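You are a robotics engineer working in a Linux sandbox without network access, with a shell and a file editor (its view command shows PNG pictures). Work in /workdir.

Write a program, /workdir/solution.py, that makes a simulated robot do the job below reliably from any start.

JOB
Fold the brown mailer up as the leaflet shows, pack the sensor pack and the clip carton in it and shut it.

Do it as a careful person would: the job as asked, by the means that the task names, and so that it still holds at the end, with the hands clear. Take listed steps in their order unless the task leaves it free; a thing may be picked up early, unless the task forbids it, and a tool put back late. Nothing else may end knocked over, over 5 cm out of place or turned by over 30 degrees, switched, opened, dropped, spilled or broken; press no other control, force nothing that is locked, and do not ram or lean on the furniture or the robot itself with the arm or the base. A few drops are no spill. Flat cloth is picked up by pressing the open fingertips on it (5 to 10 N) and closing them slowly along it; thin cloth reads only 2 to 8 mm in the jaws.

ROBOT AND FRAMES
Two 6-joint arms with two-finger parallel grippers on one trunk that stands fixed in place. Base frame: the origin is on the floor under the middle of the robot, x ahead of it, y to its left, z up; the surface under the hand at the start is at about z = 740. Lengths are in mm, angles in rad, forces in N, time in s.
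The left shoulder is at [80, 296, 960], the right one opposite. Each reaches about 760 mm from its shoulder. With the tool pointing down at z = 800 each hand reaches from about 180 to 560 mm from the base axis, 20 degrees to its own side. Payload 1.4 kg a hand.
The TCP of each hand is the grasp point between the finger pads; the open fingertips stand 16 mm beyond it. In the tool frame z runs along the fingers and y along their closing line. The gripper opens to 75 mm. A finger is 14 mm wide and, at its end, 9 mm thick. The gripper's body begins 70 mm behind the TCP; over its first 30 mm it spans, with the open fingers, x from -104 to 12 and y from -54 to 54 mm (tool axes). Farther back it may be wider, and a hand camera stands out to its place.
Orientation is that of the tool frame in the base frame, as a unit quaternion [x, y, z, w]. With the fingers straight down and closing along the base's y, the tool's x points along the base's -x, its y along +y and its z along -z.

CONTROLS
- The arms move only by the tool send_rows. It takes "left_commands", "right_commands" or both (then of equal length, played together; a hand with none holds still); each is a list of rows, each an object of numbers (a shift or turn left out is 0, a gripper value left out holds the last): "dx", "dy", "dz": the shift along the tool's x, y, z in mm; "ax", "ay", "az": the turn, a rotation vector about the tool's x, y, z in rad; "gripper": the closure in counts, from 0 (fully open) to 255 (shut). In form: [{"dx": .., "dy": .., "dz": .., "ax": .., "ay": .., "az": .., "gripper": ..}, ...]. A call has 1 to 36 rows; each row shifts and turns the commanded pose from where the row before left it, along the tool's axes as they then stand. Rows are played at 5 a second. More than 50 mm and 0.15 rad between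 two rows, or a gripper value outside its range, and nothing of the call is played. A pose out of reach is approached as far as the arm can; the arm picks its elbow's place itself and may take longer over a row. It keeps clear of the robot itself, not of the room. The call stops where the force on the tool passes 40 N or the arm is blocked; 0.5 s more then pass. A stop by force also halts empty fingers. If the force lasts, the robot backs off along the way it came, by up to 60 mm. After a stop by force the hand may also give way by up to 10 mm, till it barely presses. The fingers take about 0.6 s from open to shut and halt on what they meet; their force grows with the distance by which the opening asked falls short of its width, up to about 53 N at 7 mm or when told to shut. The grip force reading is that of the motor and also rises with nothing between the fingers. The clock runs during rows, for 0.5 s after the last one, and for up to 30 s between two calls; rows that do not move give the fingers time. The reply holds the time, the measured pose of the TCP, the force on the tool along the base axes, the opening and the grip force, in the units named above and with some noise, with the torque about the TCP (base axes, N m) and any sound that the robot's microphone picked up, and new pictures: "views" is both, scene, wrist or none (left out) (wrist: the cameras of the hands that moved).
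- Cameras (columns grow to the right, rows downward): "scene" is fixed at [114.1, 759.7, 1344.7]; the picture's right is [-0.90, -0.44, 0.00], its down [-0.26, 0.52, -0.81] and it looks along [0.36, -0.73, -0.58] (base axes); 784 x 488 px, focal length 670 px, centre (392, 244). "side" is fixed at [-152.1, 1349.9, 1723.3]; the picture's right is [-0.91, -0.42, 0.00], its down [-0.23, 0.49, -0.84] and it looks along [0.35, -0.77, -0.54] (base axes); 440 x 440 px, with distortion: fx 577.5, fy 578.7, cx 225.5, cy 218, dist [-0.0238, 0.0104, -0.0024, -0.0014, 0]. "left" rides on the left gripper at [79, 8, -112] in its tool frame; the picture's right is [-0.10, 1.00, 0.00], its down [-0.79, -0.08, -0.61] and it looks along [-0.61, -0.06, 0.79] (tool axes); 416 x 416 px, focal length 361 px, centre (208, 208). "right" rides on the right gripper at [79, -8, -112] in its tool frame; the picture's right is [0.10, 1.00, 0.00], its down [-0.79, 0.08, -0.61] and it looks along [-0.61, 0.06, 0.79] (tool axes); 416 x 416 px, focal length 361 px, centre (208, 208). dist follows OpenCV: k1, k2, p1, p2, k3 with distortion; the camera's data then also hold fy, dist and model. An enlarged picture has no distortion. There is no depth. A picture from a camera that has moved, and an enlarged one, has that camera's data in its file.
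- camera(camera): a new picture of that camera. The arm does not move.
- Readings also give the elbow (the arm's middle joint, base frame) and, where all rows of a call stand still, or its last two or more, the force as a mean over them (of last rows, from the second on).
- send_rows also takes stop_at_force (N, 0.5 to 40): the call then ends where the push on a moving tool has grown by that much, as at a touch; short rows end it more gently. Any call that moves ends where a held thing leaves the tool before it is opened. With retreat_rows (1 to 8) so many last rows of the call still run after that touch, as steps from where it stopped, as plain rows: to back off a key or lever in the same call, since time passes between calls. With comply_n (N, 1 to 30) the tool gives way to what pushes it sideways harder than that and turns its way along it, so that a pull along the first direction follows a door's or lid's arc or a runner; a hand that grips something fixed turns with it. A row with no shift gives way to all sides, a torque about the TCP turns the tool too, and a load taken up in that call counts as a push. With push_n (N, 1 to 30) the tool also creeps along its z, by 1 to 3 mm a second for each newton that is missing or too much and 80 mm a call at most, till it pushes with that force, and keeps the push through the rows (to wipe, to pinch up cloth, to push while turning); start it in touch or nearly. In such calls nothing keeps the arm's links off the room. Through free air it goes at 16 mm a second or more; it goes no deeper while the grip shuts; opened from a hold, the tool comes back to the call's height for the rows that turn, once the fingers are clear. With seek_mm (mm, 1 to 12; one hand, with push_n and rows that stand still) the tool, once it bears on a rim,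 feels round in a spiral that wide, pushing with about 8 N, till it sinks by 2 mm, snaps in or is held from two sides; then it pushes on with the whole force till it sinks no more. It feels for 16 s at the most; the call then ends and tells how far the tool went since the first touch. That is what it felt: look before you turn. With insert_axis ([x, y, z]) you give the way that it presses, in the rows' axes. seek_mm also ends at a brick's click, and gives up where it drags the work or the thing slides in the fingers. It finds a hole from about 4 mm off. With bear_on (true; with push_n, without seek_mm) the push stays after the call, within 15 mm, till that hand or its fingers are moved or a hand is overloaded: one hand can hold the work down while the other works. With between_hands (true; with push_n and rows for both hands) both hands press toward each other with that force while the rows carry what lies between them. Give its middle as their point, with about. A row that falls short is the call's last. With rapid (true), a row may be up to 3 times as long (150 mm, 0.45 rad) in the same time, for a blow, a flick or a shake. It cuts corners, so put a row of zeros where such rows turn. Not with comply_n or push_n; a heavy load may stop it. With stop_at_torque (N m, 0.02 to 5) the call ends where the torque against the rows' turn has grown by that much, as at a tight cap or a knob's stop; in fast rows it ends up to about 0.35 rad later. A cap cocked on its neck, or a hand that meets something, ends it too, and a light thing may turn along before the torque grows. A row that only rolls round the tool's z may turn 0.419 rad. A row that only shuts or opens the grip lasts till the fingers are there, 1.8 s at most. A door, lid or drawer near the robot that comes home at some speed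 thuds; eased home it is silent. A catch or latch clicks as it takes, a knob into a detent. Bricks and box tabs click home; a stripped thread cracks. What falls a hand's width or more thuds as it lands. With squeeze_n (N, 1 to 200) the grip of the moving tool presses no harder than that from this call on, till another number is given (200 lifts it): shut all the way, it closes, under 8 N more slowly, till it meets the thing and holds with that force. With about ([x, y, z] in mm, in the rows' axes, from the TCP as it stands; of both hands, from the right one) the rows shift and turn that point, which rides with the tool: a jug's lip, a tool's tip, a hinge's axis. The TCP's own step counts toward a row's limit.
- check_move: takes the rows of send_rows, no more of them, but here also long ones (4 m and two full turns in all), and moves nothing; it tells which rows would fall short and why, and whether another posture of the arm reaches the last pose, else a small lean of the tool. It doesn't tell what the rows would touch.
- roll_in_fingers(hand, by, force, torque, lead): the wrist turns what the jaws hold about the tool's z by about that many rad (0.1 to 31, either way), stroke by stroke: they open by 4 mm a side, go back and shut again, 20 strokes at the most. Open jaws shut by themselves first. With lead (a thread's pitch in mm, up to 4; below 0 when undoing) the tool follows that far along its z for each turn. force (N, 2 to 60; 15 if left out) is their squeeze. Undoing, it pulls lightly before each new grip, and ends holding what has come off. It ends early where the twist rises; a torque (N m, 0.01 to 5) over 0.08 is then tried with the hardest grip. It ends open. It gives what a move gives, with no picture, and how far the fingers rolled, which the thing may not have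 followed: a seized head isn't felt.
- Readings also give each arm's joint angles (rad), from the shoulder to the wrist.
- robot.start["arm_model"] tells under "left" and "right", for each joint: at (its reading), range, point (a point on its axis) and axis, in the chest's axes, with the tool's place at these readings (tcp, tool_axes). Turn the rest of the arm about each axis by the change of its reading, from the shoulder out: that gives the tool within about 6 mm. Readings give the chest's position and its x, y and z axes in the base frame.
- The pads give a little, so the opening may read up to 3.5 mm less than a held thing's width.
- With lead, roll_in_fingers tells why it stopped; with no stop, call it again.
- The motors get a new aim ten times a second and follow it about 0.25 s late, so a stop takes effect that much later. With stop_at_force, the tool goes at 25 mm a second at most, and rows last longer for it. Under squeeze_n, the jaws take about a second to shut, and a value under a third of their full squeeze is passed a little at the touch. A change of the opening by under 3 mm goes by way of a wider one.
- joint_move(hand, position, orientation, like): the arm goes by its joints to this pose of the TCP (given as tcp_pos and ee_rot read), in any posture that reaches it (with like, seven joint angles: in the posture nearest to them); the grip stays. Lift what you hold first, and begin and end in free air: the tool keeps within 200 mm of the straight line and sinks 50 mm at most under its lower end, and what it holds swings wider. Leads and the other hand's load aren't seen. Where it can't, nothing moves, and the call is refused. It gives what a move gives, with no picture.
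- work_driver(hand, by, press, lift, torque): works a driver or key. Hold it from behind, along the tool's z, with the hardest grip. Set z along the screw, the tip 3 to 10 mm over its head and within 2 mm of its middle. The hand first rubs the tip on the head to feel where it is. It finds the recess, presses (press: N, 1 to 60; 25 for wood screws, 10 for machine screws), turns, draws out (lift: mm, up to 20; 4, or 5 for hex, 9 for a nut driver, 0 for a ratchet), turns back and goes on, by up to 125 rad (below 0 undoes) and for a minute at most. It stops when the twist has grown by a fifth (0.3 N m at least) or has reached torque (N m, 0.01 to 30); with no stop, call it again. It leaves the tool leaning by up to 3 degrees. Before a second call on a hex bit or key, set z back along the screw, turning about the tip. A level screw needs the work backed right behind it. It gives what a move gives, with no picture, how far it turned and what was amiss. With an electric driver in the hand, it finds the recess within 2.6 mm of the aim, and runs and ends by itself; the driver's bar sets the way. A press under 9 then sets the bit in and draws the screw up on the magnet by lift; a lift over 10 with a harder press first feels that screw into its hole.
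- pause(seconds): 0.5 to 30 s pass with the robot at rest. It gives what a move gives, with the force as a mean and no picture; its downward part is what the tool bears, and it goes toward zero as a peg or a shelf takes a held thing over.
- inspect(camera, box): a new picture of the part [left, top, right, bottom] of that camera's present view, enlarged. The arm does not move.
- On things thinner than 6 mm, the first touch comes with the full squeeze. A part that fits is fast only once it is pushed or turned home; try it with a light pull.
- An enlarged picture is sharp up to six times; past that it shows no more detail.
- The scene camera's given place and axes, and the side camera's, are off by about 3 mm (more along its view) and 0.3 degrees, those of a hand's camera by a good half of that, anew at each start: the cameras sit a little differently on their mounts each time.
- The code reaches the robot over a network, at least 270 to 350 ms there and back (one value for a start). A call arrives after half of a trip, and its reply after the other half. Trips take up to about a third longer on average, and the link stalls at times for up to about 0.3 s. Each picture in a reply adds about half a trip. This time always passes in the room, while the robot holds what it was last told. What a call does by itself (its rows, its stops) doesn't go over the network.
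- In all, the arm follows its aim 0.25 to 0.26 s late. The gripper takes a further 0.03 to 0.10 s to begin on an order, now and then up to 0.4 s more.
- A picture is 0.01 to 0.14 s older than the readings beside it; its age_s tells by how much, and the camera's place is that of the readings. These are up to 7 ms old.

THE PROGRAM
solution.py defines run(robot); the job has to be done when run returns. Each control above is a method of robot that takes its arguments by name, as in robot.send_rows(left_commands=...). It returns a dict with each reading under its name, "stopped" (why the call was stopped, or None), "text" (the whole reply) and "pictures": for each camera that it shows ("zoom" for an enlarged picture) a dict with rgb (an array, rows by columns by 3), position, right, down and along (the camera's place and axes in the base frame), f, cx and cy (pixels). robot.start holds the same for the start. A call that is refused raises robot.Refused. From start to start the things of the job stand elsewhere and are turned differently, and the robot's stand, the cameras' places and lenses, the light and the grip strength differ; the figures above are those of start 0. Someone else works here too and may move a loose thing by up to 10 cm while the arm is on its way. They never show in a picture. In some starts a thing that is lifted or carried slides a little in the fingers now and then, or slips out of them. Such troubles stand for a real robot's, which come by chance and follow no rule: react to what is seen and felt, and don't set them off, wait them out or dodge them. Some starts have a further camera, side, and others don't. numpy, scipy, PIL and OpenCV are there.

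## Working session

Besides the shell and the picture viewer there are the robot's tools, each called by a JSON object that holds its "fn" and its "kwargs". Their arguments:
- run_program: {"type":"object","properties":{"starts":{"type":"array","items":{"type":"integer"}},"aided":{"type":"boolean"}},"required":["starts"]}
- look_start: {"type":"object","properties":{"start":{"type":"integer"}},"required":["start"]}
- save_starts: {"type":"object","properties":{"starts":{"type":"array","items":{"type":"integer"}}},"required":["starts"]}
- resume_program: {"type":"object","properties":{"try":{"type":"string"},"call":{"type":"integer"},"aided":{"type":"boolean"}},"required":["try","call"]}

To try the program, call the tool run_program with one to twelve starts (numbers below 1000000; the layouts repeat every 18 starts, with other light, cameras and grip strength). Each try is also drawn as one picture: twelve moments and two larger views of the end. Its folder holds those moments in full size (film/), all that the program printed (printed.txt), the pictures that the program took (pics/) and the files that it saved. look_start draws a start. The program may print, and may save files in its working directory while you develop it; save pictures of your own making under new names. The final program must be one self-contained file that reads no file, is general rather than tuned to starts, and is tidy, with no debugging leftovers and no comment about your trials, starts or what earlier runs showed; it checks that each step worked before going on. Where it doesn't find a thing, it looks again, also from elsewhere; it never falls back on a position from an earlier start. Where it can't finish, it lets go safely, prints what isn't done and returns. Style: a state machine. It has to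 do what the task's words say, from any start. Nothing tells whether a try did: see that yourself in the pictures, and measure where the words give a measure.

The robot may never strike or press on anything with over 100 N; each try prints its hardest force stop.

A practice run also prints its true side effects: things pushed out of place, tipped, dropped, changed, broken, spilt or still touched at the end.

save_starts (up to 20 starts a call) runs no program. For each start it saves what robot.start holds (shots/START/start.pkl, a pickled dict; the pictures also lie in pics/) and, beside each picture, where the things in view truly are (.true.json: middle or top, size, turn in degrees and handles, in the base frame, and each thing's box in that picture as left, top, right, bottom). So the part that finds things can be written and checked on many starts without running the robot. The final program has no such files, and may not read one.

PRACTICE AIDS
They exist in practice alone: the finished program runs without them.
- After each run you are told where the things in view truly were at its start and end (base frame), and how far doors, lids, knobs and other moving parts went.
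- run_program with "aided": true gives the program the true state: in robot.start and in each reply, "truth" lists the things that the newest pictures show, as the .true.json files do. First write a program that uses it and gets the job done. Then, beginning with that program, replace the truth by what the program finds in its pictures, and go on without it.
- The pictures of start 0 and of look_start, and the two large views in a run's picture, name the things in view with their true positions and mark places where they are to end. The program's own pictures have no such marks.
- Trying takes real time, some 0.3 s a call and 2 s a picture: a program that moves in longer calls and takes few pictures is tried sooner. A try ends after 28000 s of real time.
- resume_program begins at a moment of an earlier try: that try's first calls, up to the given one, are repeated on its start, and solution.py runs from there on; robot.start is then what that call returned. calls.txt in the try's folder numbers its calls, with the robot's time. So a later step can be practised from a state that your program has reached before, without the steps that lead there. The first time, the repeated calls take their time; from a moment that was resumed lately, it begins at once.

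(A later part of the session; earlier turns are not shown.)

```bash
cd /workdir; ls; wc -l src/*.py
```

```text
__pycache__
an1.py
an2.py
an3.py
an3b.py
an4.py
an5.py
an6.py
b.sh
bb.py
dev
dev_bak_056
dry.py
dry2.py
fing.py
geo.py
inj.py
items.py
je.py
je2.py
lg.py
mk.sh
mont.py
o1.py
o2.py
o3.py
off.py
off2.py
ortho.py
pics
rect.py
runs
setcal.py
sh.sh
shots
solution.py
src
st.py
start0
summ.py
t1.py
top.py
txt.py
v
  159 src/a_arm.py
  166 src/b_hands.py
  129 src/c_model.py
  163 src/d_eyes.py
  131 src/dbg.py
  120 src/e_plan.py
  873 src/f_job.py
 1741 total
```

```bash
cd /workdir; cat src/a_arm.py src/b_hands.py
```

```text
"""Folds the mailer as its leaflet shows, packs the sensor pack and the clip carton in it, and shuts it.

The job is a state machine (Job.run): each state does one step, looks at the result and names the next state.
Lengths are in mm and forces in N; the mailer's angles are in degrees, the joints' in rad.
"""
from collections import Counter
from dataclasses import dataclass, replace
from functools import lru_cache, partial
from itertools import product

import cv2
import numpy as np
from scipy.spatial.distance import cdist
from scipy.spatial.transform import Rotation

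# ---------------------------------------------------------------- geometry

TABLE_Z = 740.0
UP = np.array([0, 0, 1.0])
DOWN = np.diag([-1.0, 1.0, -1.0])


def unit(v):
    return np.asarray(v, float) / np.linalg.norm(v)


def rot(v):
    return cv2.Rodrigues(np.array(v, float))[0]


def rotvec(R):
    return Rotation.from_matrix(R).as_rotvec()


def rot_z(a):
    c, s = np.cos(a), np.sin(a)
    return np.array([[c, -s, 0], [s, c, 0], [0, 0, 1.0]])


def heading(v):
    return np.degrees(np.arctan2(v[1], v[0]))


def wrap(degrees, period=360):
    return (degrees + period / 2) % period - period / 2


def tool(azimuth, tilt=0.0, roll=0.0):
    """Fingers down, leaning by tilt so that they point toward azimuth; roll is about the vertical before the lean (degrees)."""
    az, t, r = np.radians([azimuth, tilt, roll])
    return rot_z(az) @ rot([0, -t, 0]) @ rot_z(r) @ DOWN


def best(options, score):
    """The option with the highest score, and that score."""
    return max(((option, score(option)) for option in options), key=lambda pair: pair[1])


# ---------------------------------------------------------------- the arms

SIDE = {'left': 1.0, 'right': -1.0}
OTHER = {'left': 'right', 'right': 'left'}
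Q_LO = np.array([-2.583, -1.536, 0.035, -1.536, 0.035, -2.059])
Q_HI = np.array([3.019, 2.059, 3.054, 1.536, 3.107, 2.059])
Q_REF = np.array([0, 0, np.pi / 2, np.pi / 2, np.pi / 2, 0])
LINK_MASS = np.array([0, 1.47, 0.98, 0.47, 0.4, 0.7])


def chain(hand, q):
    """A point on each joint's axis and the TCP, the axes, and the tool's orientation."""
    s = SIDE[hand]
    pts = np.array([[60, 0, 919.1], [80, 0, 960], [80, 0, 1224], [325, 0, 1284], [325, 0, 1210], [325, 0, 1174.7], [281, 0, 1043.7]])
    pts[:, 1] = 300 * s
    axes = np.array([[0, 0, -s], [0, 1, 0], [0, 1, 0], [0, 1, 0], [s, 0, 0], [0, 0, s]], float)
    R = DOWN
    for j in range(6):
        turn = rot(axes[j] * (q[j] - Q_REF[j]))
        pts[j + 1:] = (pts[j + 1:] - pts[j]) @ turn.T + pts[j]
        axes[j + 1:] = axes[j + 1:] @ turn.T
        R = turn @ R
    return pts, axes, R


def fk(hand, q):
    pts, _, R = chain(hand, q)
    return pts[6], R


def ik(hand, p, R):
    """Joint angles for a tool pose and how far inside the joints' ranges they lie (below 0: out of reach)."""
    s = SIDE[hand]
    w = p - R @ [44.0, 0, 166.3] - [60, 300 * s, 960]
    yaw = np.arctan2(w[1], w[0])
    T = rot_z(-yaw) @ R
    z = T[:, 2]
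    pitch = np.arctan2(-z[0], -z[2])
    lean = np.arcsin(np.clip(z[1], -1, 1))
    rest = (rot([0, pitch, 0]) @ rot([lean, 0, 0])).T @ T @ DOWN.T
    roll = np.arctan2(rest[1, 0], rest[0, 0])
    r = np.hypot(w[0], w[1]) - 20 + 74 * np.sin(pitch)
    h = w[2] + 74 * np.cos(pitch)
    a, b, d = 264.0, np.hypot(245, 60), np.hypot(r, h)
    bend = np.arccos(np.clip((d * d - a * a - b * b) / (2 * a * b), -1, 1))
    q2 = np.arctan2(r, h) - np.arctan2(b * np.sin(bend), a + b * np.cos(bend))
    q3 = bend + np.arctan2(60, 245)
    q = np.array([-s * yaw, q2, q3, pitch + np.pi - q2 - q3, np.pi / 2 + s * lean, s * roll])
    return q, min((q - Q_LO).min(), (Q_HI - q).min(), (a + b - d) / 100)


def foot_pose(hand, error):
    """The turn and shift by which an arm's foot stands off its nominal place."""
    foot, turn = np.array([60, 300 * SIDE[hand], 919.0]), rot(error[9:])
    return turn, foot + error[6:9] - turn @ foot


def true_fk(hand, q, error):
    """As fk, for an arm with this error: six joint offsets, and the shift and turn of its foot."""
    (p, R), (turn, shift) = fk(hand, q + error[:6]), foot_pose(hand, error)
    return shift + turn @ p, turn @ R


def true_ik(hand, p, R, error):
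    turn, shift = foot_pose(hand, error)
    return ik(hand, turn.T @ (p - shift), turn.T @ R)[0] - error[:6]


def weight_torque(hand, q):
    pts, axes, R = chain(hand, q)
    centres = np.vstack([pts[0], (pts[1:4] + pts[2:5]) / 2, pts[5], pts[6] + R @ [-40, 0, -90]])
    masses = np.cumsum(LINK_MASS[::-1])[::-1, None]
    levers = np.cumsum((LINK_MASS[:, None] * centres)[::-1], 0)[::-1] - masses * pts[:6]
    return (axes * np.cross(levers / 1000, -9.81 * UP)).sum(1)


@lru_cache
def tool_balls(opening):
    half = opening / 2
    rail = max(32, half + 3)
    parts = [((0, y, 8), (-4, y + 10 * np.sign(y), -55), 7.5) for y in (-half - 3, half + 3)]
    parts += [((-8, y, 0), (-90, y + 8 * np.sign(y), -58), 8) for y in (-half - 4, half + 4)]
    parts += [((x, -rail, -78), (x, rail, -78), 15) for x in (-6, -48, -88)]
    parts += [((-44, 0, -100), (-44, 0, -175), 31), ((-85, 0, -95), (-85, 0, -100), 15)]
    parts += [((0, 0, -120), (82, 0, -118), 12), ((82, 0, -116), (84, 0, -118), 19)]
    return np.vstack([np.linspace(a, b, 7) for a, b, _ in parts]), np.repeat([r for _, _, r in parts], 7)


def arm_balls(hand, p, R, opening=0.0):
    """The gripper and the arm behind it as balls: centres and radii. The last 28 are the arm's, of them the last 7 the upper arm's."""
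    pts, axes, _ = chain(hand, ik(hand, p, R)[0])
    out = axes[4] * SIDE[hand]
    links = np.linspace([pts[4] + 35 * out, pts[3], pts[2], pts[1]], [pts[4] + 62 * out, pts[4], pts[3], pts[2]], 7, axis=1)
    C, r = tool_balls(round(opening))
    return np.vstack([p + C @ R.T, *links]), np.r_[r, np.repeat([45, 50, 45, 45], 7)]


def ball_gap(a, b):
    return (cdist(a[0], b[0]) - a[1][:, None] - b[1]).min()


# ---------------------------------------------------------------- moving the hands

STIFFNESS = np.array([80, 80, 80, 10, 10, 10.0])
FRICTION_LAG = np.radians([0.15, 0.45, 0.4, 0.25, 0.14, 0.16])
DRIFT_GAIN = np.array([0.5, 0.25, 0.25, 0.35, 0.5, 0.5])
FLEX = 0.1
TIP = (0.0, 0.0, 16.0)
ROW_KEYS = ('dx', 'dy', 'dz', 'ax', 'ay', 'az')


class Snag(Exception):
    """A step did not go as planned."""


@dataclass
class Way:
    """The tool's point `at` lies at `p` and pushes with `push`; with `opening`, the fingers follow along."""
    p: np.ndarray
    R: np.ndarray
    push: np.ndarray = (0.0, 0.0, 0.0)
    at: np.ndarray = TIP
    opening: float = None

    def tcp(self):
        return self.p - self.R @ self.at

    def shifted(self, by, push=(0.0, 0.0, 0.0)):
        return replace(self, p=self.p + by, push=push)

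    def backed(self, by):
        return self.shifted(-by * self.R[:, 2])

    def toward(self, other, u):
        start = self.tcp() + self.R @ other.at
        R = self.R @ rot(u * rotvec(self.R.T @ other.R))
        opening = None if None in (self.opening, other.opening) else (1 - u) * self.opening + u * other.opening
        return Way(start + u * (other.p - start), R, (1 - u) * np.array(self.push) + u * np.array(other.push), other.at, opening)


def joint_line(hand, start, end):
    a, b = (ik(hand, w.tcp(), w.R)[0] for w in (start, end))
    n = int(np.abs((b - a) / [0.08, 0.08, 0.08, 0.12, 0.12, 0.13]).max()) + 1
    return [Way(*fk(hand, a + (b - a) * (k + 1) / n), at=(0, 0, 0)) for k in range(n - 1)] + [end]


def compliance(hand, way):
    """How far the tool's point gives way, in mm for each N."""
    pts, axes, _ = chain(hand, ik(hand, way.tcp(), way.R)[0])
    levers = np.cross(axes, way.p - pts[:6])
    return levers.T / STIFFNESS @ levers / 1000


class Hands:
    """Moves the tools in true coordinates, allowing for the joints' offsets, softness and friction."""

    def __init__(self, robot):
        self.robot, self.reply, self.clicks = robot, robot.start, 0
        self.offset = {h: np.zeros(12) for h in SIDE}
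        self.command, self.goal, self.lag = {}, {}, {}
        self.opening = {h: self.gap(h) for h in SIDE}
        for hand in SIDE:
            self.resync(hand)

    def reading(self, hand):
        return np.array(self.reply[hand + '_tcp_pos'], float), Rotation.from_quat(self.reply[hand + '_ee_rot']).as_matrix()

    def joints(self, hand):
        """The joint angles with their flex under weight and load, but without their offsets."""
        q = ik(hand, *self.reading(hand))[0]
        return q + FLEX * (weight_torque(hand, q) / STIFFNESS + q - ik(hand, *self.command[hand])[0])

    def pose(self, hand):
        return true_fk(hand, self.joints(hand), self.offset[hand])

    def point(self, hand, at=TIP):
        p, R = self.pose(hand)
        return p + R @ at

    def gap(self, hand):
        return self.reply[hand + '_finger_gap']

    def resync(self, hand):
        self.command[hand] = self.reading(hand)
        self.goal[hand] = Way(self.point(hand), self.pose(hand)[1])
        self.lag[hand] = np.zeros(6)

    def recalibrate(self, hand, offset):
        self.offset[hand] = offset
        self.goal[hand] = Way(self.point(hand), self.pose(hand)[1])

    def move(self, step, settle=0, **ways):
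        """Straight lines through the given ways, `step` mm a row; two hands go in time with each other."""
        ways = {h: w if isinstance(w, list) else [w] for h, w in ways.items()}
        paths, last = {h: [] for h in ways}, {h: replace(self.goal[h], opening=self.opening[h]) for h in ways}
        for i in range(max(map(len, ways.values()))):
            ahead = {h: w[min(i, len(w) - 1)] for h, w in ways.items()}
            need = [[np.linalg.norm(w.p - last[h].toward(w, 0).p) / step,
                     np.linalg.norm(rotvec(last[h].R.T @ w.R)) / min(0.12, step / 80),
                     np.linalg.norm(np.subtract(w.push, last[h].push)) / 2.5,
                     0 if None in (w.opening, last[h].opening) else abs(w.opening - last[h].opening) / step] for h, w in ahead.items()]
            n = max(1, int(np.ceil(np.max(need) - 0.01)))
            for hand, way in ahead.items():
                paths[hand] += [last[hand].toward(way, (k + 1) / n) for k in range(n)]
            last = ahead
        self._play(paths, step <= 15, settle)

    def swing(self, hand, *ways):
        """A quick move through free air, straight in the joints from each pose to the next."""
        legs = zip((self.goal[hand],) + ways, ways)
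        self._play({hand: [w for a, b in legs for w in joint_line(hand, a, b) + [b]]}, False, 1)
        aim, reached = ik(hand, *self.command[hand])[0], ik(hand, *self.reading(hand))[0]
        self.command[hand] = fk(hand, aim + DRIFT_GAIN * np.clip(reached - aim, -0.03, 0.03))

    def grip(self, squeeze=200, **openings):
        self._send({h: [self._closure(h, w)] for h, w in openings.items()}, squeeze_n=squeeze)

    def wait(self, seconds):
        self.reply = self.robot.pause(seconds=seconds)

    def picture(self, *hands):
        self._send({h: [{'dx': 0.0}] * 2 for h in hands}, views='wrist')
        return self.reply['pictures']

    def _closure(self, hand, opening):
        self.opening[hand] = opening
        return {'gripper': float(np.clip(255 * (1 - opening / 75), 0, 255))}

    def _aim(self, hand, way, slow):
        """The pose to command so that the tool comes to lie, and push, as the way says."""
        before, q = (true_ik(hand, w.tcp(), w.R, self.offset[hand]) for w in (self.goal[hand], way))
        self.lag[hand] = np.clip(self.lag[hand] + 2 * (q - before), -FRICTION_LAG, FRICTION_LAG)
        self.goal[hand] = replace(way, opening=None)
        pts, axes, _ = chain(hand, q)
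        torque = np.cross(axes, pts[6] + way.R @ way.at - pts[:6]) @ way.push / 1000
        give = ((1 + FLEX) * torque - FLEX * weight_torque(hand, q)) / STIFFNESS
        return fk(hand, np.clip(q + slow * self.lag[hand] + give, Q_LO + 0.02, Q_HI - 0.02))

    def _play(self, paths, slow, settle):
        rows = {h: [] for h in paths}
        for ways in zip(*paths.values()):
            steps = {}
            for hand, way in zip(paths, ways):
                (p0, R0), (p1, R1) = self.command[hand], self._aim(hand, way, slow)
                steps[hand] = R0.T @ (p1 - p0), rotvec(R0.T @ R1)
                self.command[hand] = p1, R1
            n = max(int(max(np.linalg.norm(d) / 49, np.linalg.norm(a) / 0.149)) + 1 for d, a in steps.values())
            for (hand, (d, a)), way in zip(steps.items(), ways):
                rows[hand] += [dict(zip(ROW_KEYS, np.r_[rot(a * i / n).T @ d / n, a / n].tolist())) for i in range(n)]
                if way.opening is not None and abs(way.opening - self.opening[hand]) > 3.2:
                    rows[hand][-1].update(self._closure(hand, way.opening))
        self._send({h: r + [{'dx': 0.0}] * settle for h, r in rows.items()})

    def _send(self, rows, **options):
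        for i in range(0, max(map(len, rows.values())), 36):
            try:
                self.reply = self.robot.send_rows(**{h + '_commands': r[i:i + 36] for h, r in rows.items()}, **options)
                self.clicks += self.reply['text'].count('click')
                trouble = self.reply['stopped'] or ('out of reach' in self.reply['text'] and 'a pose was out of reach')
            except self.robot.Refused as refusal:
                trouble = refusal
            if trouble:
                for hand in rows:
                    self.resync(hand)
                raise Snag('the arm was stopped: %s' % trouble)
```

```bash
cd /workdir; cat src/c_model.py src/d_eyes.py src/e_plan.py
```

```text
# ---------------------------------------------------------------- the mailer and the items
# The mailer's frame lies in the middle of its base: x toward its right wall, y toward its back wall and lid.

SIGN = {'R': 1.0, 'L': -1.0}
HAND_AT = {'R': 'right', 'L': 'left'}
ITEM_SIZE = {'sensor pack': (105.0, 50.0, 17.0), 'clip carton': (75.0, 46.0, 17.0)}


def die_cut():
    """For each panel of the blank: its parent, a point and the axis of its crease, and its outline."""
    notch = [(10 * np.cos(a), -111.3 + 10 * np.sin(a)) for a in np.linspace(np.pi, 0, 6)]
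    corner = [(51.5 + 22 * np.cos(a), 246.3 + 22 * np.sin(a)) for a in np.linspace(0, np.pi / 2, 5)]
    ear = [(83.3, 55.5), (129.5, 55.5), (133, 59.5), (133, 93.5), (108.5, 107.5), (83.3, 109.5)]
    panels = {
        'base': (None, (0, 0), (1, 0), [(85.7, -53.5), (85.7, 53.5), (-85.7, 53.5), (-85.7, -53.5)]),
        'front': ('base', (0, -53.5), (-1, 0), [(83.3, -111.3), (83.3, -53.5), (-83.3, -53.5), (-83.3, -111.3)] + notch),
        'back': ('base', (0, 53.5), (1, 0), [(83.3, 53.5), (83.3, 111.4), (-83.3, 111.4), (-83.3, 53.5)]),
        'lid': ('back', (0, 111.4), (1, 0), [(77.6, 111.4), (77.6, 216.2), (-77.6, 216.2), (-77.6, 111.4)]),
        'tuck': ('lid', (0, 216.2), (1, 0), [(73.5, 216.2)] + corner + [(-x, y) for x, y in corner[::-1]] + [(-73.5, 216.2)]),
    }
    for side, s in (('R', 1), ('L', -1)):
        flaps = {
            'front_ear': ('front', 83.3, [(x, -y) for x, y in ear[::-1]]),
            'back_ear': ('back', 83.3, ear),
            'outer': ('base', 85.7, [(85.7, -54.3), (143.8, -54.3), (143.8, 54.3), (85.7, 54.3)]),
            'top': ('outer' + side, 143.8, [(143.8, -51.3), (148.8, -51.1), (148.8, 51.1), (143.8, 51.3)]),
            'inner': ('top' + side, 148.8, [(148.8, -51.1), (205, -48.5), (205, 48.5), (148.8, 51.1)]),
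            'wing': ('lid', 77.6, [(77.6, 113), (88, 115), (103, 125), (116, 140.5), (127.3, 158), (127.3, 194), (77.6, 211)]),
        }
        for name, (parent, x, outline) in flaps.items():
            panels[name + side] = (parent, (s * x, 0), (0, -s), [(s * u, v) for u, v in outline][::s])
    return {name: (parent, np.array([*hinge, 1.0]), np.array([*axis, 0.0]), np.array(outline, float))
            for name, (parent, hinge, axis, outline) in panels.items()}


def inside(poly, pts):
    a, b = poly, np.roll(poly, -1, 0)
    x, y = pts[..., 0, None], pts[..., 1, None]
    crossings = ((a[:, 1] > y) != (b[:, 1] > y)) & (x < (b[:, 0] - a[:, 0]) * (y - a[:, 1]) / (b[:, 1] - a[:, 1] + 1e-12) + a[:, 0])
    return crossings.sum(-1) % 2 == 1


def rim(poly, gap):
    """Points along an outline, and its outward normals there."""
    pts, normals = [], []
    for a, b in zip(poly, np.roll(poly, -1, 0)):
        n, t = max(1, round(np.linalg.norm(b - a) / gap)), unit(b - a)
        pts += [(*(a + (b - a) * (i + 0.5) / n), 1.0) for i in range(n)]
        normals += [(t[1], -t[0], 0.0)] * n
    return np.array(pts), np.array(normals)


def surface(poly, gap=10.0):
    """Points all over a panel."""
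    grid = np.array(list(product(*[np.arange(a + gap / 2, b, gap) for a, b in zip(poly.min(0), poly.max(0))], [1.0]))).reshape(-1, 3)
    return np.vstack([rim(poly, 0.7 * gap)[0], grid[inside(poly, grid)]])


PANELS = die_cut()
SURFACES = {name: surface(panel[3]) for name, panel in PANELS.items()}
RIMS = {name: rim(panel[3], 3.5) for name, panel in PANELS.items()}


class Placed:
    """Something that lies flat at a place, turned by yaw."""

    def __init__(self, centre, yaw, z=TABLE_Z):
        self.centre, self.yaw = np.array([centre[0], centre[1], z], float), wrap(yaw)

    def axes(self):
        return rot_z(np.radians(self.yaw))

    def way(self, x, y, z=0.0):
        return self.axes() @ [x, y, z]

    def at(self, x, y, z=0.0):
        return self.centre + self.way(x, y, z)

    def local(self, p):
        return (p - self.centre) @ self.axes()

    def near(self, other, mm, degrees, period=360):
        return np.linalg.norm(self.centre - other.centre) < mm and abs(wrap(self.yaw - other.yaw, period)) < degrees


class Mailer(Placed):
    """Where the mailer lies and how far each panel is folded."""

    def __init__(self, centre, yaw, angle=None):
        super().__init__(centre, yaw)
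        self.angle = dict(angle or dict.fromkeys(PANELS, 0.0))

    def folded(self, **angles):
        return Mailer(self.centre, self.yaw, {**self.angle, **angles})

    def moved(self, centre, yaw):
        return Mailer(centre, yaw, self.angle)

    def frames(self):
        """For each panel, the turn and shift that take its flat outline to its place in the room."""
        out = {'base': (self.axes(), self.centre)}
        for name, (parent, hinge, axis, _) in PANELS.items():
            if parent:
                (R, t), turn = out[parent], rot(axis * np.radians(self.angle[name]))
                out[name] = R @ turn, t + R @ (hinge - turn @ hinge)
        return out

    def on(self, name, x, y, z=1.0):
        R, t = self.frames()[name]
        return t + R @ [x, y, z]

    def normal(self, name):
        """The normal of a panel's inner face."""
        return self.frames()[name][0][:, 2]

    def points(self):
        return np.vstack([t + SURFACES[name] @ R.T for name, (R, t) in self.frames().items()])

    def raised(self):
        pts = self.points()
        return pts[pts[:, 2] > TABLE_Z + 4]


def item_points(name, place):
    """Points over the top of an item."""
    length, width, height = ITEM_SIZE[name]
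    return np.array([place.at(length * u, width * v, height) for u in np.linspace(-0.5, 0.5, 7) for v in (-0.5, 0, 0.5)])


# ---------------------------------------------------------------- seeing

NUDGE_SIGMA = np.r_[[1.0] * 3, [np.radians(0.2)] * 3]
ARM_SIGMA = np.r_[np.radians([0.6, 1.2, 0.8, 3, 2, 3]), 15, 6, 4, np.radians([0.5, 1.0, 0.01])]
MOUNT_SIGMA = np.r_[[2.0] * 3, [np.radians(0.2)] * 3]
STAND_SIGMA = np.r_[[4.0] * 3, [np.radians(0.35)] * 3]


def sample(image, uv):
    """The image's values at these places; not a number outside it."""
    grid = (uv - 0.5).astype(np.float32).reshape((-1,) + uv.shape[-2:])
    return cv2.remap(image, grid[..., 0], grid[..., 1], cv2.INTER_LINEAR, borderValue=[np.nan] * 4).reshape(uv.shape[:-1] + image.shape[2:])


def screws(P, g, points, axes):
    """How fast each of P moves along its g when it turns about each of these axes."""
    return np.einsum('nk,njk->nj', g, np.cross(axes, P[:, None] - points))


class View:
    """A picture, and where its camera stood."""

    def __init__(self, name, picture, hands):
        self.name, self.rgb = name, np.asarray(picture['rgb'])
        self.f, self.centre = np.array([picture['f'], picture.get('fy', picture['f'])]), np.array([picture['cx'], picture['cy']])
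        if picture.get('dist') is not None:
            K = np.array([[self.f[0], 0, self.centre[0]], [0, self.f[1], self.centre[1]], [0, 0, 1]])
            self.rgb = cv2.undistort(self.rgb, K, np.array(picture['dist'], float))
        red, _, blue = cv2.split(cv2.GaussianBlur(self.rgb.astype(np.float32), (0, 0), 0.7))
        self.warmth = (red - blue) / (red + blue + 30)
        axes = Rotation.from_matrix(np.array([picture[k] for k in ('right', 'down', 'along')], float).T).as_matrix()
        self.given = self.pose = np.array(picture['position'], float), axes
        self.nudge = np.zeros(6)
        if name in SIDE:
            p, R = hands.reading(name)
            self.q, self.given = hands.joints(name), (R.T @ (self.given[0] - p), R.T @ axes)
            self.opening = hands.gap(name)

    def place(self, offsets, mounts):
        (c, R), by = self.given, mounts[self.name] + self.nudge
        c, R = c + R @ by[:3], R @ rot(by[3:])
        if self.name in SIDE:
            p, T = true_fk(self.name, self.q, offsets[self.name])
            c, R = p + T @ c, T @ R
        self.pose = c, R

    def project(self, P):
        d = (P - self.pose[0]) @ self.pose[1]
        return self.centre + self.f * d[..., :2] / np.maximum(d[..., 2:], 1.0)

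    def slope(self, P, n):
        """How far the picture of P moves along n, for each mm that P moves."""
        d = (P - self.pose[0]) @ self.pose[1]
        g = n * self.f / d[:, 2:]
        return np.c_[g, -(g * d[:, :2]).sum(1) / d[:, 2]] @ self.pose[1].T

    def outline(self, box):
        """Points of the card's outline, their places in the picture, and the outline's normals there."""
        frames, mask = box.frames(), np.zeros(self.warmth.shape, np.uint8)
        for name, (R, t) in frames.items():
            corners = self.project(t + np.insert(PANELS[name][3], 2, 1, 1) @ R.T)
            cv2.fillPoly(mask, [np.round(16 * (corners - 0.5)).astype(np.int32)], 1, shift=4)
        P = np.vstack([t + RIMS[name][0] @ R.T for name, (R, t) in frames.items()])
        N = np.vstack([RIMS[name][1] @ R.T for name, (R, t) in frames.items()])
        uv, mask = self.project(P), mask.astype(np.float32)
        n = (self.project(P + np.cross(UP, N)) - uv)[:, ::-1] * [1, -1]
        n *= np.sign(((self.project(P + N) - uv) * n).sum(1, keepdims=True)) / (np.linalg.norm(n, axis=1, keepdims=True) + 1e-9)
        free = (sample(mask, uv + 3 * n) == 0) & (sample(mask, uv + 7 * n) == 0) & ((P - self.pose[0]) @ self.pose[1][:, 2] > 40)
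        return P[free], uv[free], n[free]

    def card_edges(self, uv, normal, reach):
        """Along each normal, the nearest step from card to something cooler: its distance, and whether there is one."""
        t = np.arange(-reach - 3, reach + 3.01, 0.5)
        profile = sample(self.warmth, uv[:, None] + t[None, :, None] * normal[:, None])
        t, step = t[6:-6], profile[:, 4:-8] - profile[:, 8:-4]
        step = np.where((profile[:, :-12] > 0.12) & (profile[:, 12:] < -0.02) & np.isfinite(step), step, 0) * (1 - 0.3 * (t / reach) ** 2)
        peak = step.max(1, keepdims=True)
        weight = np.where(np.abs(t - t[step.argmax(1), None]) <= 1.5, np.maximum(step - peak / 2, 0), 0)
        return (weight * t).sum(1) / (weight.sum(1) + 1e-9), peak[:, 0] > 0.08


class Eyes:
    """Takes pictures and finds the mailer and the items in them."""

    def __init__(self, robot, hands):
        self.robot, self.hands = robot, hands
        self.mounts = {name: np.zeros(6) for name in ('left', 'right', 'scene', 'side')}
        self.fixed = [name for name in ('scene', 'side') if name in robot.start['pictures']]

    def fixed_views(self):
        return [self.placed(name, self.robot.camera(camera=name)['pictures'][name]) for name in self.fixed]

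    def hand_views(self, hand):
        return [self.placed(hand, self.hands.picture(hand)[hand])]

    def placed(self, name, picture):
        view = View(name, picture, self.hands)
        view.place(self.hands.offset, self.mounts)
        return view

    def search_blank(self, views, cell=6.0):
        """The flat blank, where its shape best fits the card seen on the table."""
        X, Y = np.meshgrid(np.arange(60, 800, cell), np.arange(-600, 600, cell), indexing='ij')
        warm = np.array([sample(v.warmth, v.project(np.stack([X, Y, 0 * X + TABLE_Z], -1))) for v in views])
        seen = np.clip((warm > 0.12).sum(0) - (warm < -0.04).sum(0), -1, 1).astype(np.float32)
        found = []
        for yaw in range(0, 360, 4):
            shape = np.zeros((111, 111), np.uint8)
            for *_, outline in PANELS.values():
                cv2.fillPoly(shape, [np.round(outline @ rot_z(np.radians(yaw))[:2, :2].T / cell + 55).astype(np.int32)[:, ::-1].copy()], 1)
            kernel = 2.0 * shape - cv2.dilate(shape, np.ones((13, 13), np.uint8))
            score = cv2.filter2D(seen, -1, kernel.astype(np.float32), borderType=cv2.BORDER_CONSTANT) / np.abs(kernel).sum()
            i = np.unravel_index(score.argmax(), score.shape)
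            found.append((score[i], X[i], Y[i], yaw))
        _, x, y, yaw = max(found)
        return Mailer((x, y), yaw)

    def calibrate(self, views, box, reaches):
        """Moves the blank, the arms' offsets and the cameras till the outline fits the views; tells how much of it does."""
        offsets = dict(self.hands.offset)
        for reach in reaches:
            blocks = {'box': (np.zeros(3), np.array([100, 100, 1.0]))}
            blocks.update({i: (v.nudge, NUDGE_SIGMA * (1 if v.name in SIDE else 0.2)) for i, v in enumerate(views)})
            blocks.update({h + ' arm': (offsets[h], ARM_SIGMA) for h in SIDE})
            blocks.update({name: (m, MOUNT_SIGMA if name in SIDE else STAND_SIGMA) for name, m in self.mounts.items()})
            ends = np.cumsum([len(value) for value, _ in blocks.values()])
            span = {key: slice(end - len(blocks[key][0]), end) for key, end in zip(blocks, ends)}
            rows, misses, tried = [], [], 0
            for i, view in enumerate(views):
                P, uv, n = view.outline(box)
                if not len(P):
                    continue
                miss, hit = view.card_edges(uv, n, reach)
                tried += len(P)
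                P, g = P[hit], view.slope(P[hit], n[hit])
                A = np.zeros((len(P), ends[-1]))
                A[:, span['box']] = np.c_[g[:, :2], screws(P, g, box.centre[None], UP[None])]
                A[:, span[i]] = A[:, span[view.name]] = -np.c_[g @ view.pose[1], screws(P, g, view.pose[0][None], view.pose[1].T)]
                if view.name in SIDE:
                    pts, axes, _ = chain(view.name, view.q + offsets[view.name][:6])
                    pts += offsets[view.name][6:9]
                    A[:, span[view.name + ' arm']] = -np.c_[screws(P, g, pts[:6], axes), g, screws(P, g, pts[:1], np.eye(3))]
                rows.append(A)
                misses.append(miss[hit])
            if sum(map(len, misses)) < 30:
                return 0.0
            A, miss = np.vstack(rows), np.concatenate(misses)
            value, sigma = (np.concatenate(part) for part in zip(*blocks.values()))
            x, scale = np.zeros(len(value)), max(0.6, reach / 6)
            for softness in (4, 2, 1, 1):
                w = 1 / (1 + ((A @ x - miss) / (scale * softness)) ** 2) / (1.5 * scale) ** 2
                x = np.linalg.solve((A.T * w) @ A + np.diag(sigma ** -2), (A.T * w) @ miss - value / sigma ** 2)
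            box.centre, box.yaw = box.centre + np.r_[x[:2], 0], wrap(box.yaw + np.degrees(x[2]))
            offsets = {h: offsets[h] + x[span[h + ' arm']] for h in SIDE}
            self.mounts = {name: m + x[span[name]] for name, m in self.mounts.items()}
            for i, view in enumerate(views):
                view.nudge = view.nudge + x[span[i]]
                view.place(offsets, self.mounts)
        for hand in SIDE:
            self.hands.recalibrate(hand, offsets[hand])
        return (np.abs(A @ x - miss) < 1).sum() / tried


# ---------------------------------------------------------------- shaping the moves

CREASE_STIFFNESS = 0.0135


def support(R, direction):
    """The point of the shut fingertips that leads when they move in this direction."""
    x, y, _ = np.tanh(8 * (direction @ R))
    return np.array([7 * x, 9 * y, 16.0])


def sole(R):
    return support(R, -UP)


def tool_gap(way, opening, cloud):
    """The least distance from the gripper, apart from its very tips, to these points."""
    x, y, z = ((cloud - way.tcp()) @ way.R).T
    s, y = 16 - z, np.abs(y)
    between = opening / 2 - y if opening else -y - 99
    fingers = 16 - s, s - 81, x - 7, -(x + 7 + s) / 1.41, y - opening / 2 - np.interp(s, (25, 81), (9, 29)), between
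    body = 81 - s, s - 118, x - 12, -x - 104, y - max(45, opening / 2 + 17)
    wrist = 103 - s, s - 230, np.hypot(x + 44, y) - 32
    camera = 112 - s, s - 160, -x, x - 103, y - 28
    return min(np.max(part, 0).min() for part in (fingers, body, wrist, camera))


def looking_at(target, R, distance):
    """The pose in which the hand's camera looks past the fingertips at `target` from this far."""
    return Way(np.asarray(target) - distance * R @ unit([-0.5, 0.0, 0.86]), R, at=(79.0, 0.0, -112.0))


def leaning(box, sideways, forward, roll=0):
    """The tool pointing down, its wrist leaning toward the mailer's right and toward its front (degrees)."""
    return rot(box.way(0, np.radians(sideways))) @ tool(box.yaw + 90, forward, roll)


def on_face(box, name, x, y, R, force):
    """The fingertips pressing on a panel's outer face."""
    return Way(box.on(name, x, y, 0), R, force * box.normal(name), support(R, box.normal(name)))


def wall_grasp(box, x, roll, skew, raised=0.0, lean=0.0):
    """The pinch on the upright front wall, with the base raised about the back crease and the wall leaning back."""
    crease = box.at(x, 53.5 - 107 * np.cos(np.radians(raised)), 1 + 107 * np.sin(np.radians(raised)))
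    turn = rot(np.radians(-lean) * box.way(1, 0))
    return Way(crease + 30 * turn @ UP, turn @ tool(box.yaw + roll, skew))


def linkage_push(point, creases, moments, axis):
    """The force at a point that gives these moments (N mm) at two parallel creases."""
    levers = np.cross(axis, point - np.array(creases))
    return levers.T @ np.linalg.solve(levers @ levers.T + 40 * np.eye(2), moments)


class Flap:
    """A panel turning on its crease, seen in the section that lies `along` mm from the middle of the crease."""

    def __init__(self, box, name, along=0.0):
        parent, hinge, axis, outline = PANELS[name]
        (R, t), out = box.frames()[parent], np.cross(UP, axis)
        depth = (outline - hinge[:2]) @ out[:2]
        span = outline[np.abs(depth) < 1] @ np.abs(axis[:2])
        self.hinge = t + R @ (hinge + np.abs(axis) * (span.mean() + along))
        self.out, self.up, self.length = R @ out, R[:, 2], depth.max()
        self.stiffness, self.rest = CREASE_STIFFNESS * np.ptp(span), box.angle[name]

    def moment(self, angle):
        return self.stiffness * np.clip(angle - self.rest, 0, 0.45 * angle + 4)

    def ray(self, angle):
        return np.cos(np.radians(angle)) * self.out + np.sin(np.radians(angle)) * self.up

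    def turn(self, tilt, roll, skew=0):
        """The tool with the flat of its fingers toward the crease, leaning away from it by tilt and along it by skew."""
        return rot(np.radians(skew) * self.out) @ tool(heading(-self.out), tilt, roll)

    def face(self, R, angle, radius, load=1.0, bite=0.0):
        """The fingertips on the panel's outer face; while it is flatter than the fingers, its edge lies on their flat."""
        normal = self.ray(angle + 90)
        if normal @ R[:, 2] < 0:
            grip = 2.5 * np.clip(-4 * (normal @ R[:, 2]) - 2.2, 0, 1) * self.ray(angle)
            at = support(R, -self.out) - (self.length - radius) * UP
            return Way(self.hinge + self.length * self.ray(angle), R, load * (self.moment(angle) / self.length * normal - grip), at)
        push = load * self.moment(angle) / radius * (normal - bite * self.ray(angle))
        return Way(self.hinge + radius * self.ray(angle) - normal, R, push, support(R, normal - 0.5 * self.out * (angle < 90)))

    def arc(self, R, start, end, radius, load=1.0, bite=0.0):
        return [self.face(R, a, radius, load, bite) for a in np.linspace(start, end, int(abs(end - start) / 12) + 2)]

    def edge(self, R, angle, beyond=0.0, down=0.0, inward=0.0):
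        """The fingertips against the panel's free edge."""
        push = -down * UP - inward * self.ray(angle) + self.moment(angle) / self.length * self.ray(angle + 90)
        return Way(self.hinge + (self.length + beyond) * self.ray(angle) - UP, R, push, support(R, -self.out))


def rolling_ways(box, side):
    """The ways that push a side panel up and curl it over the ears; halfway the other finger comes to lie on the outer wall."""
    s = SIGN[side]

    def contact(outer, curl, lean, opening=None):
        top = min(0.8 * curl, 100)
        shape = box.folded(**{'outer' + side: outer, 'top' + side: top, 'inner' + side: curl - top})
        R, normal = leaning(box, s * lean, 10 * (outer + curl > 190)), shape.normal('inner' + side)
        inward, steep = np.sign(box.way(-s, 0) @ R[:, 1]), normal @ R[:, 2] > 0
        point = shape.on('inner' + side, s * (188 if steep else 205), -5, 0)
        if opening is None:
            opening = (shape.on('outer' + side, s * 120, 0, 0) - point) @ box.way(s, 0) / np.cos(np.radians(lean))
        at = (0, inward * (opening / 2 + 4.5) + 4.5 * np.tanh(8 * normal @ R[:, 1]), 16 if steep else 1)
        creases, moments = [shape.on('outer' + side, s * x, 0) for x in (85.7, 143.8)], (0.66 * outer + 6, 0.62 * top + 6)
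        push = linkage_push(point, creases, moments, box.way(0, -s)) * min(1, outer / 40) if outer + curl < 160 else -2 * UP
        return Way(point, R, push, at, opening)

    outer, curl = box.angle['outer' + side], box.angle['top' + side] + box.angle['inner' + side]
    marks = [(28, 36, 42, 0), (44, 42, 42, 30), (60, 46, 42, 64), (78, 52, 42, 64), (92, 62, 42, 64),
             (95, 76, 36), (95, 92, 27), (93, 108, 14), (91, 124, 0), (90, 140, 0)]
    marks = [(max(m[0], outer), max(m[1], curl), *m[2:]) for m in marks if m[0] + m[1] > min(outer + curl + 25, 190)]
    return [contact(*m) for m in [(outer, curl, 42, 0), (outer + 12, curl + 8, 42, 0)] + marks]
```

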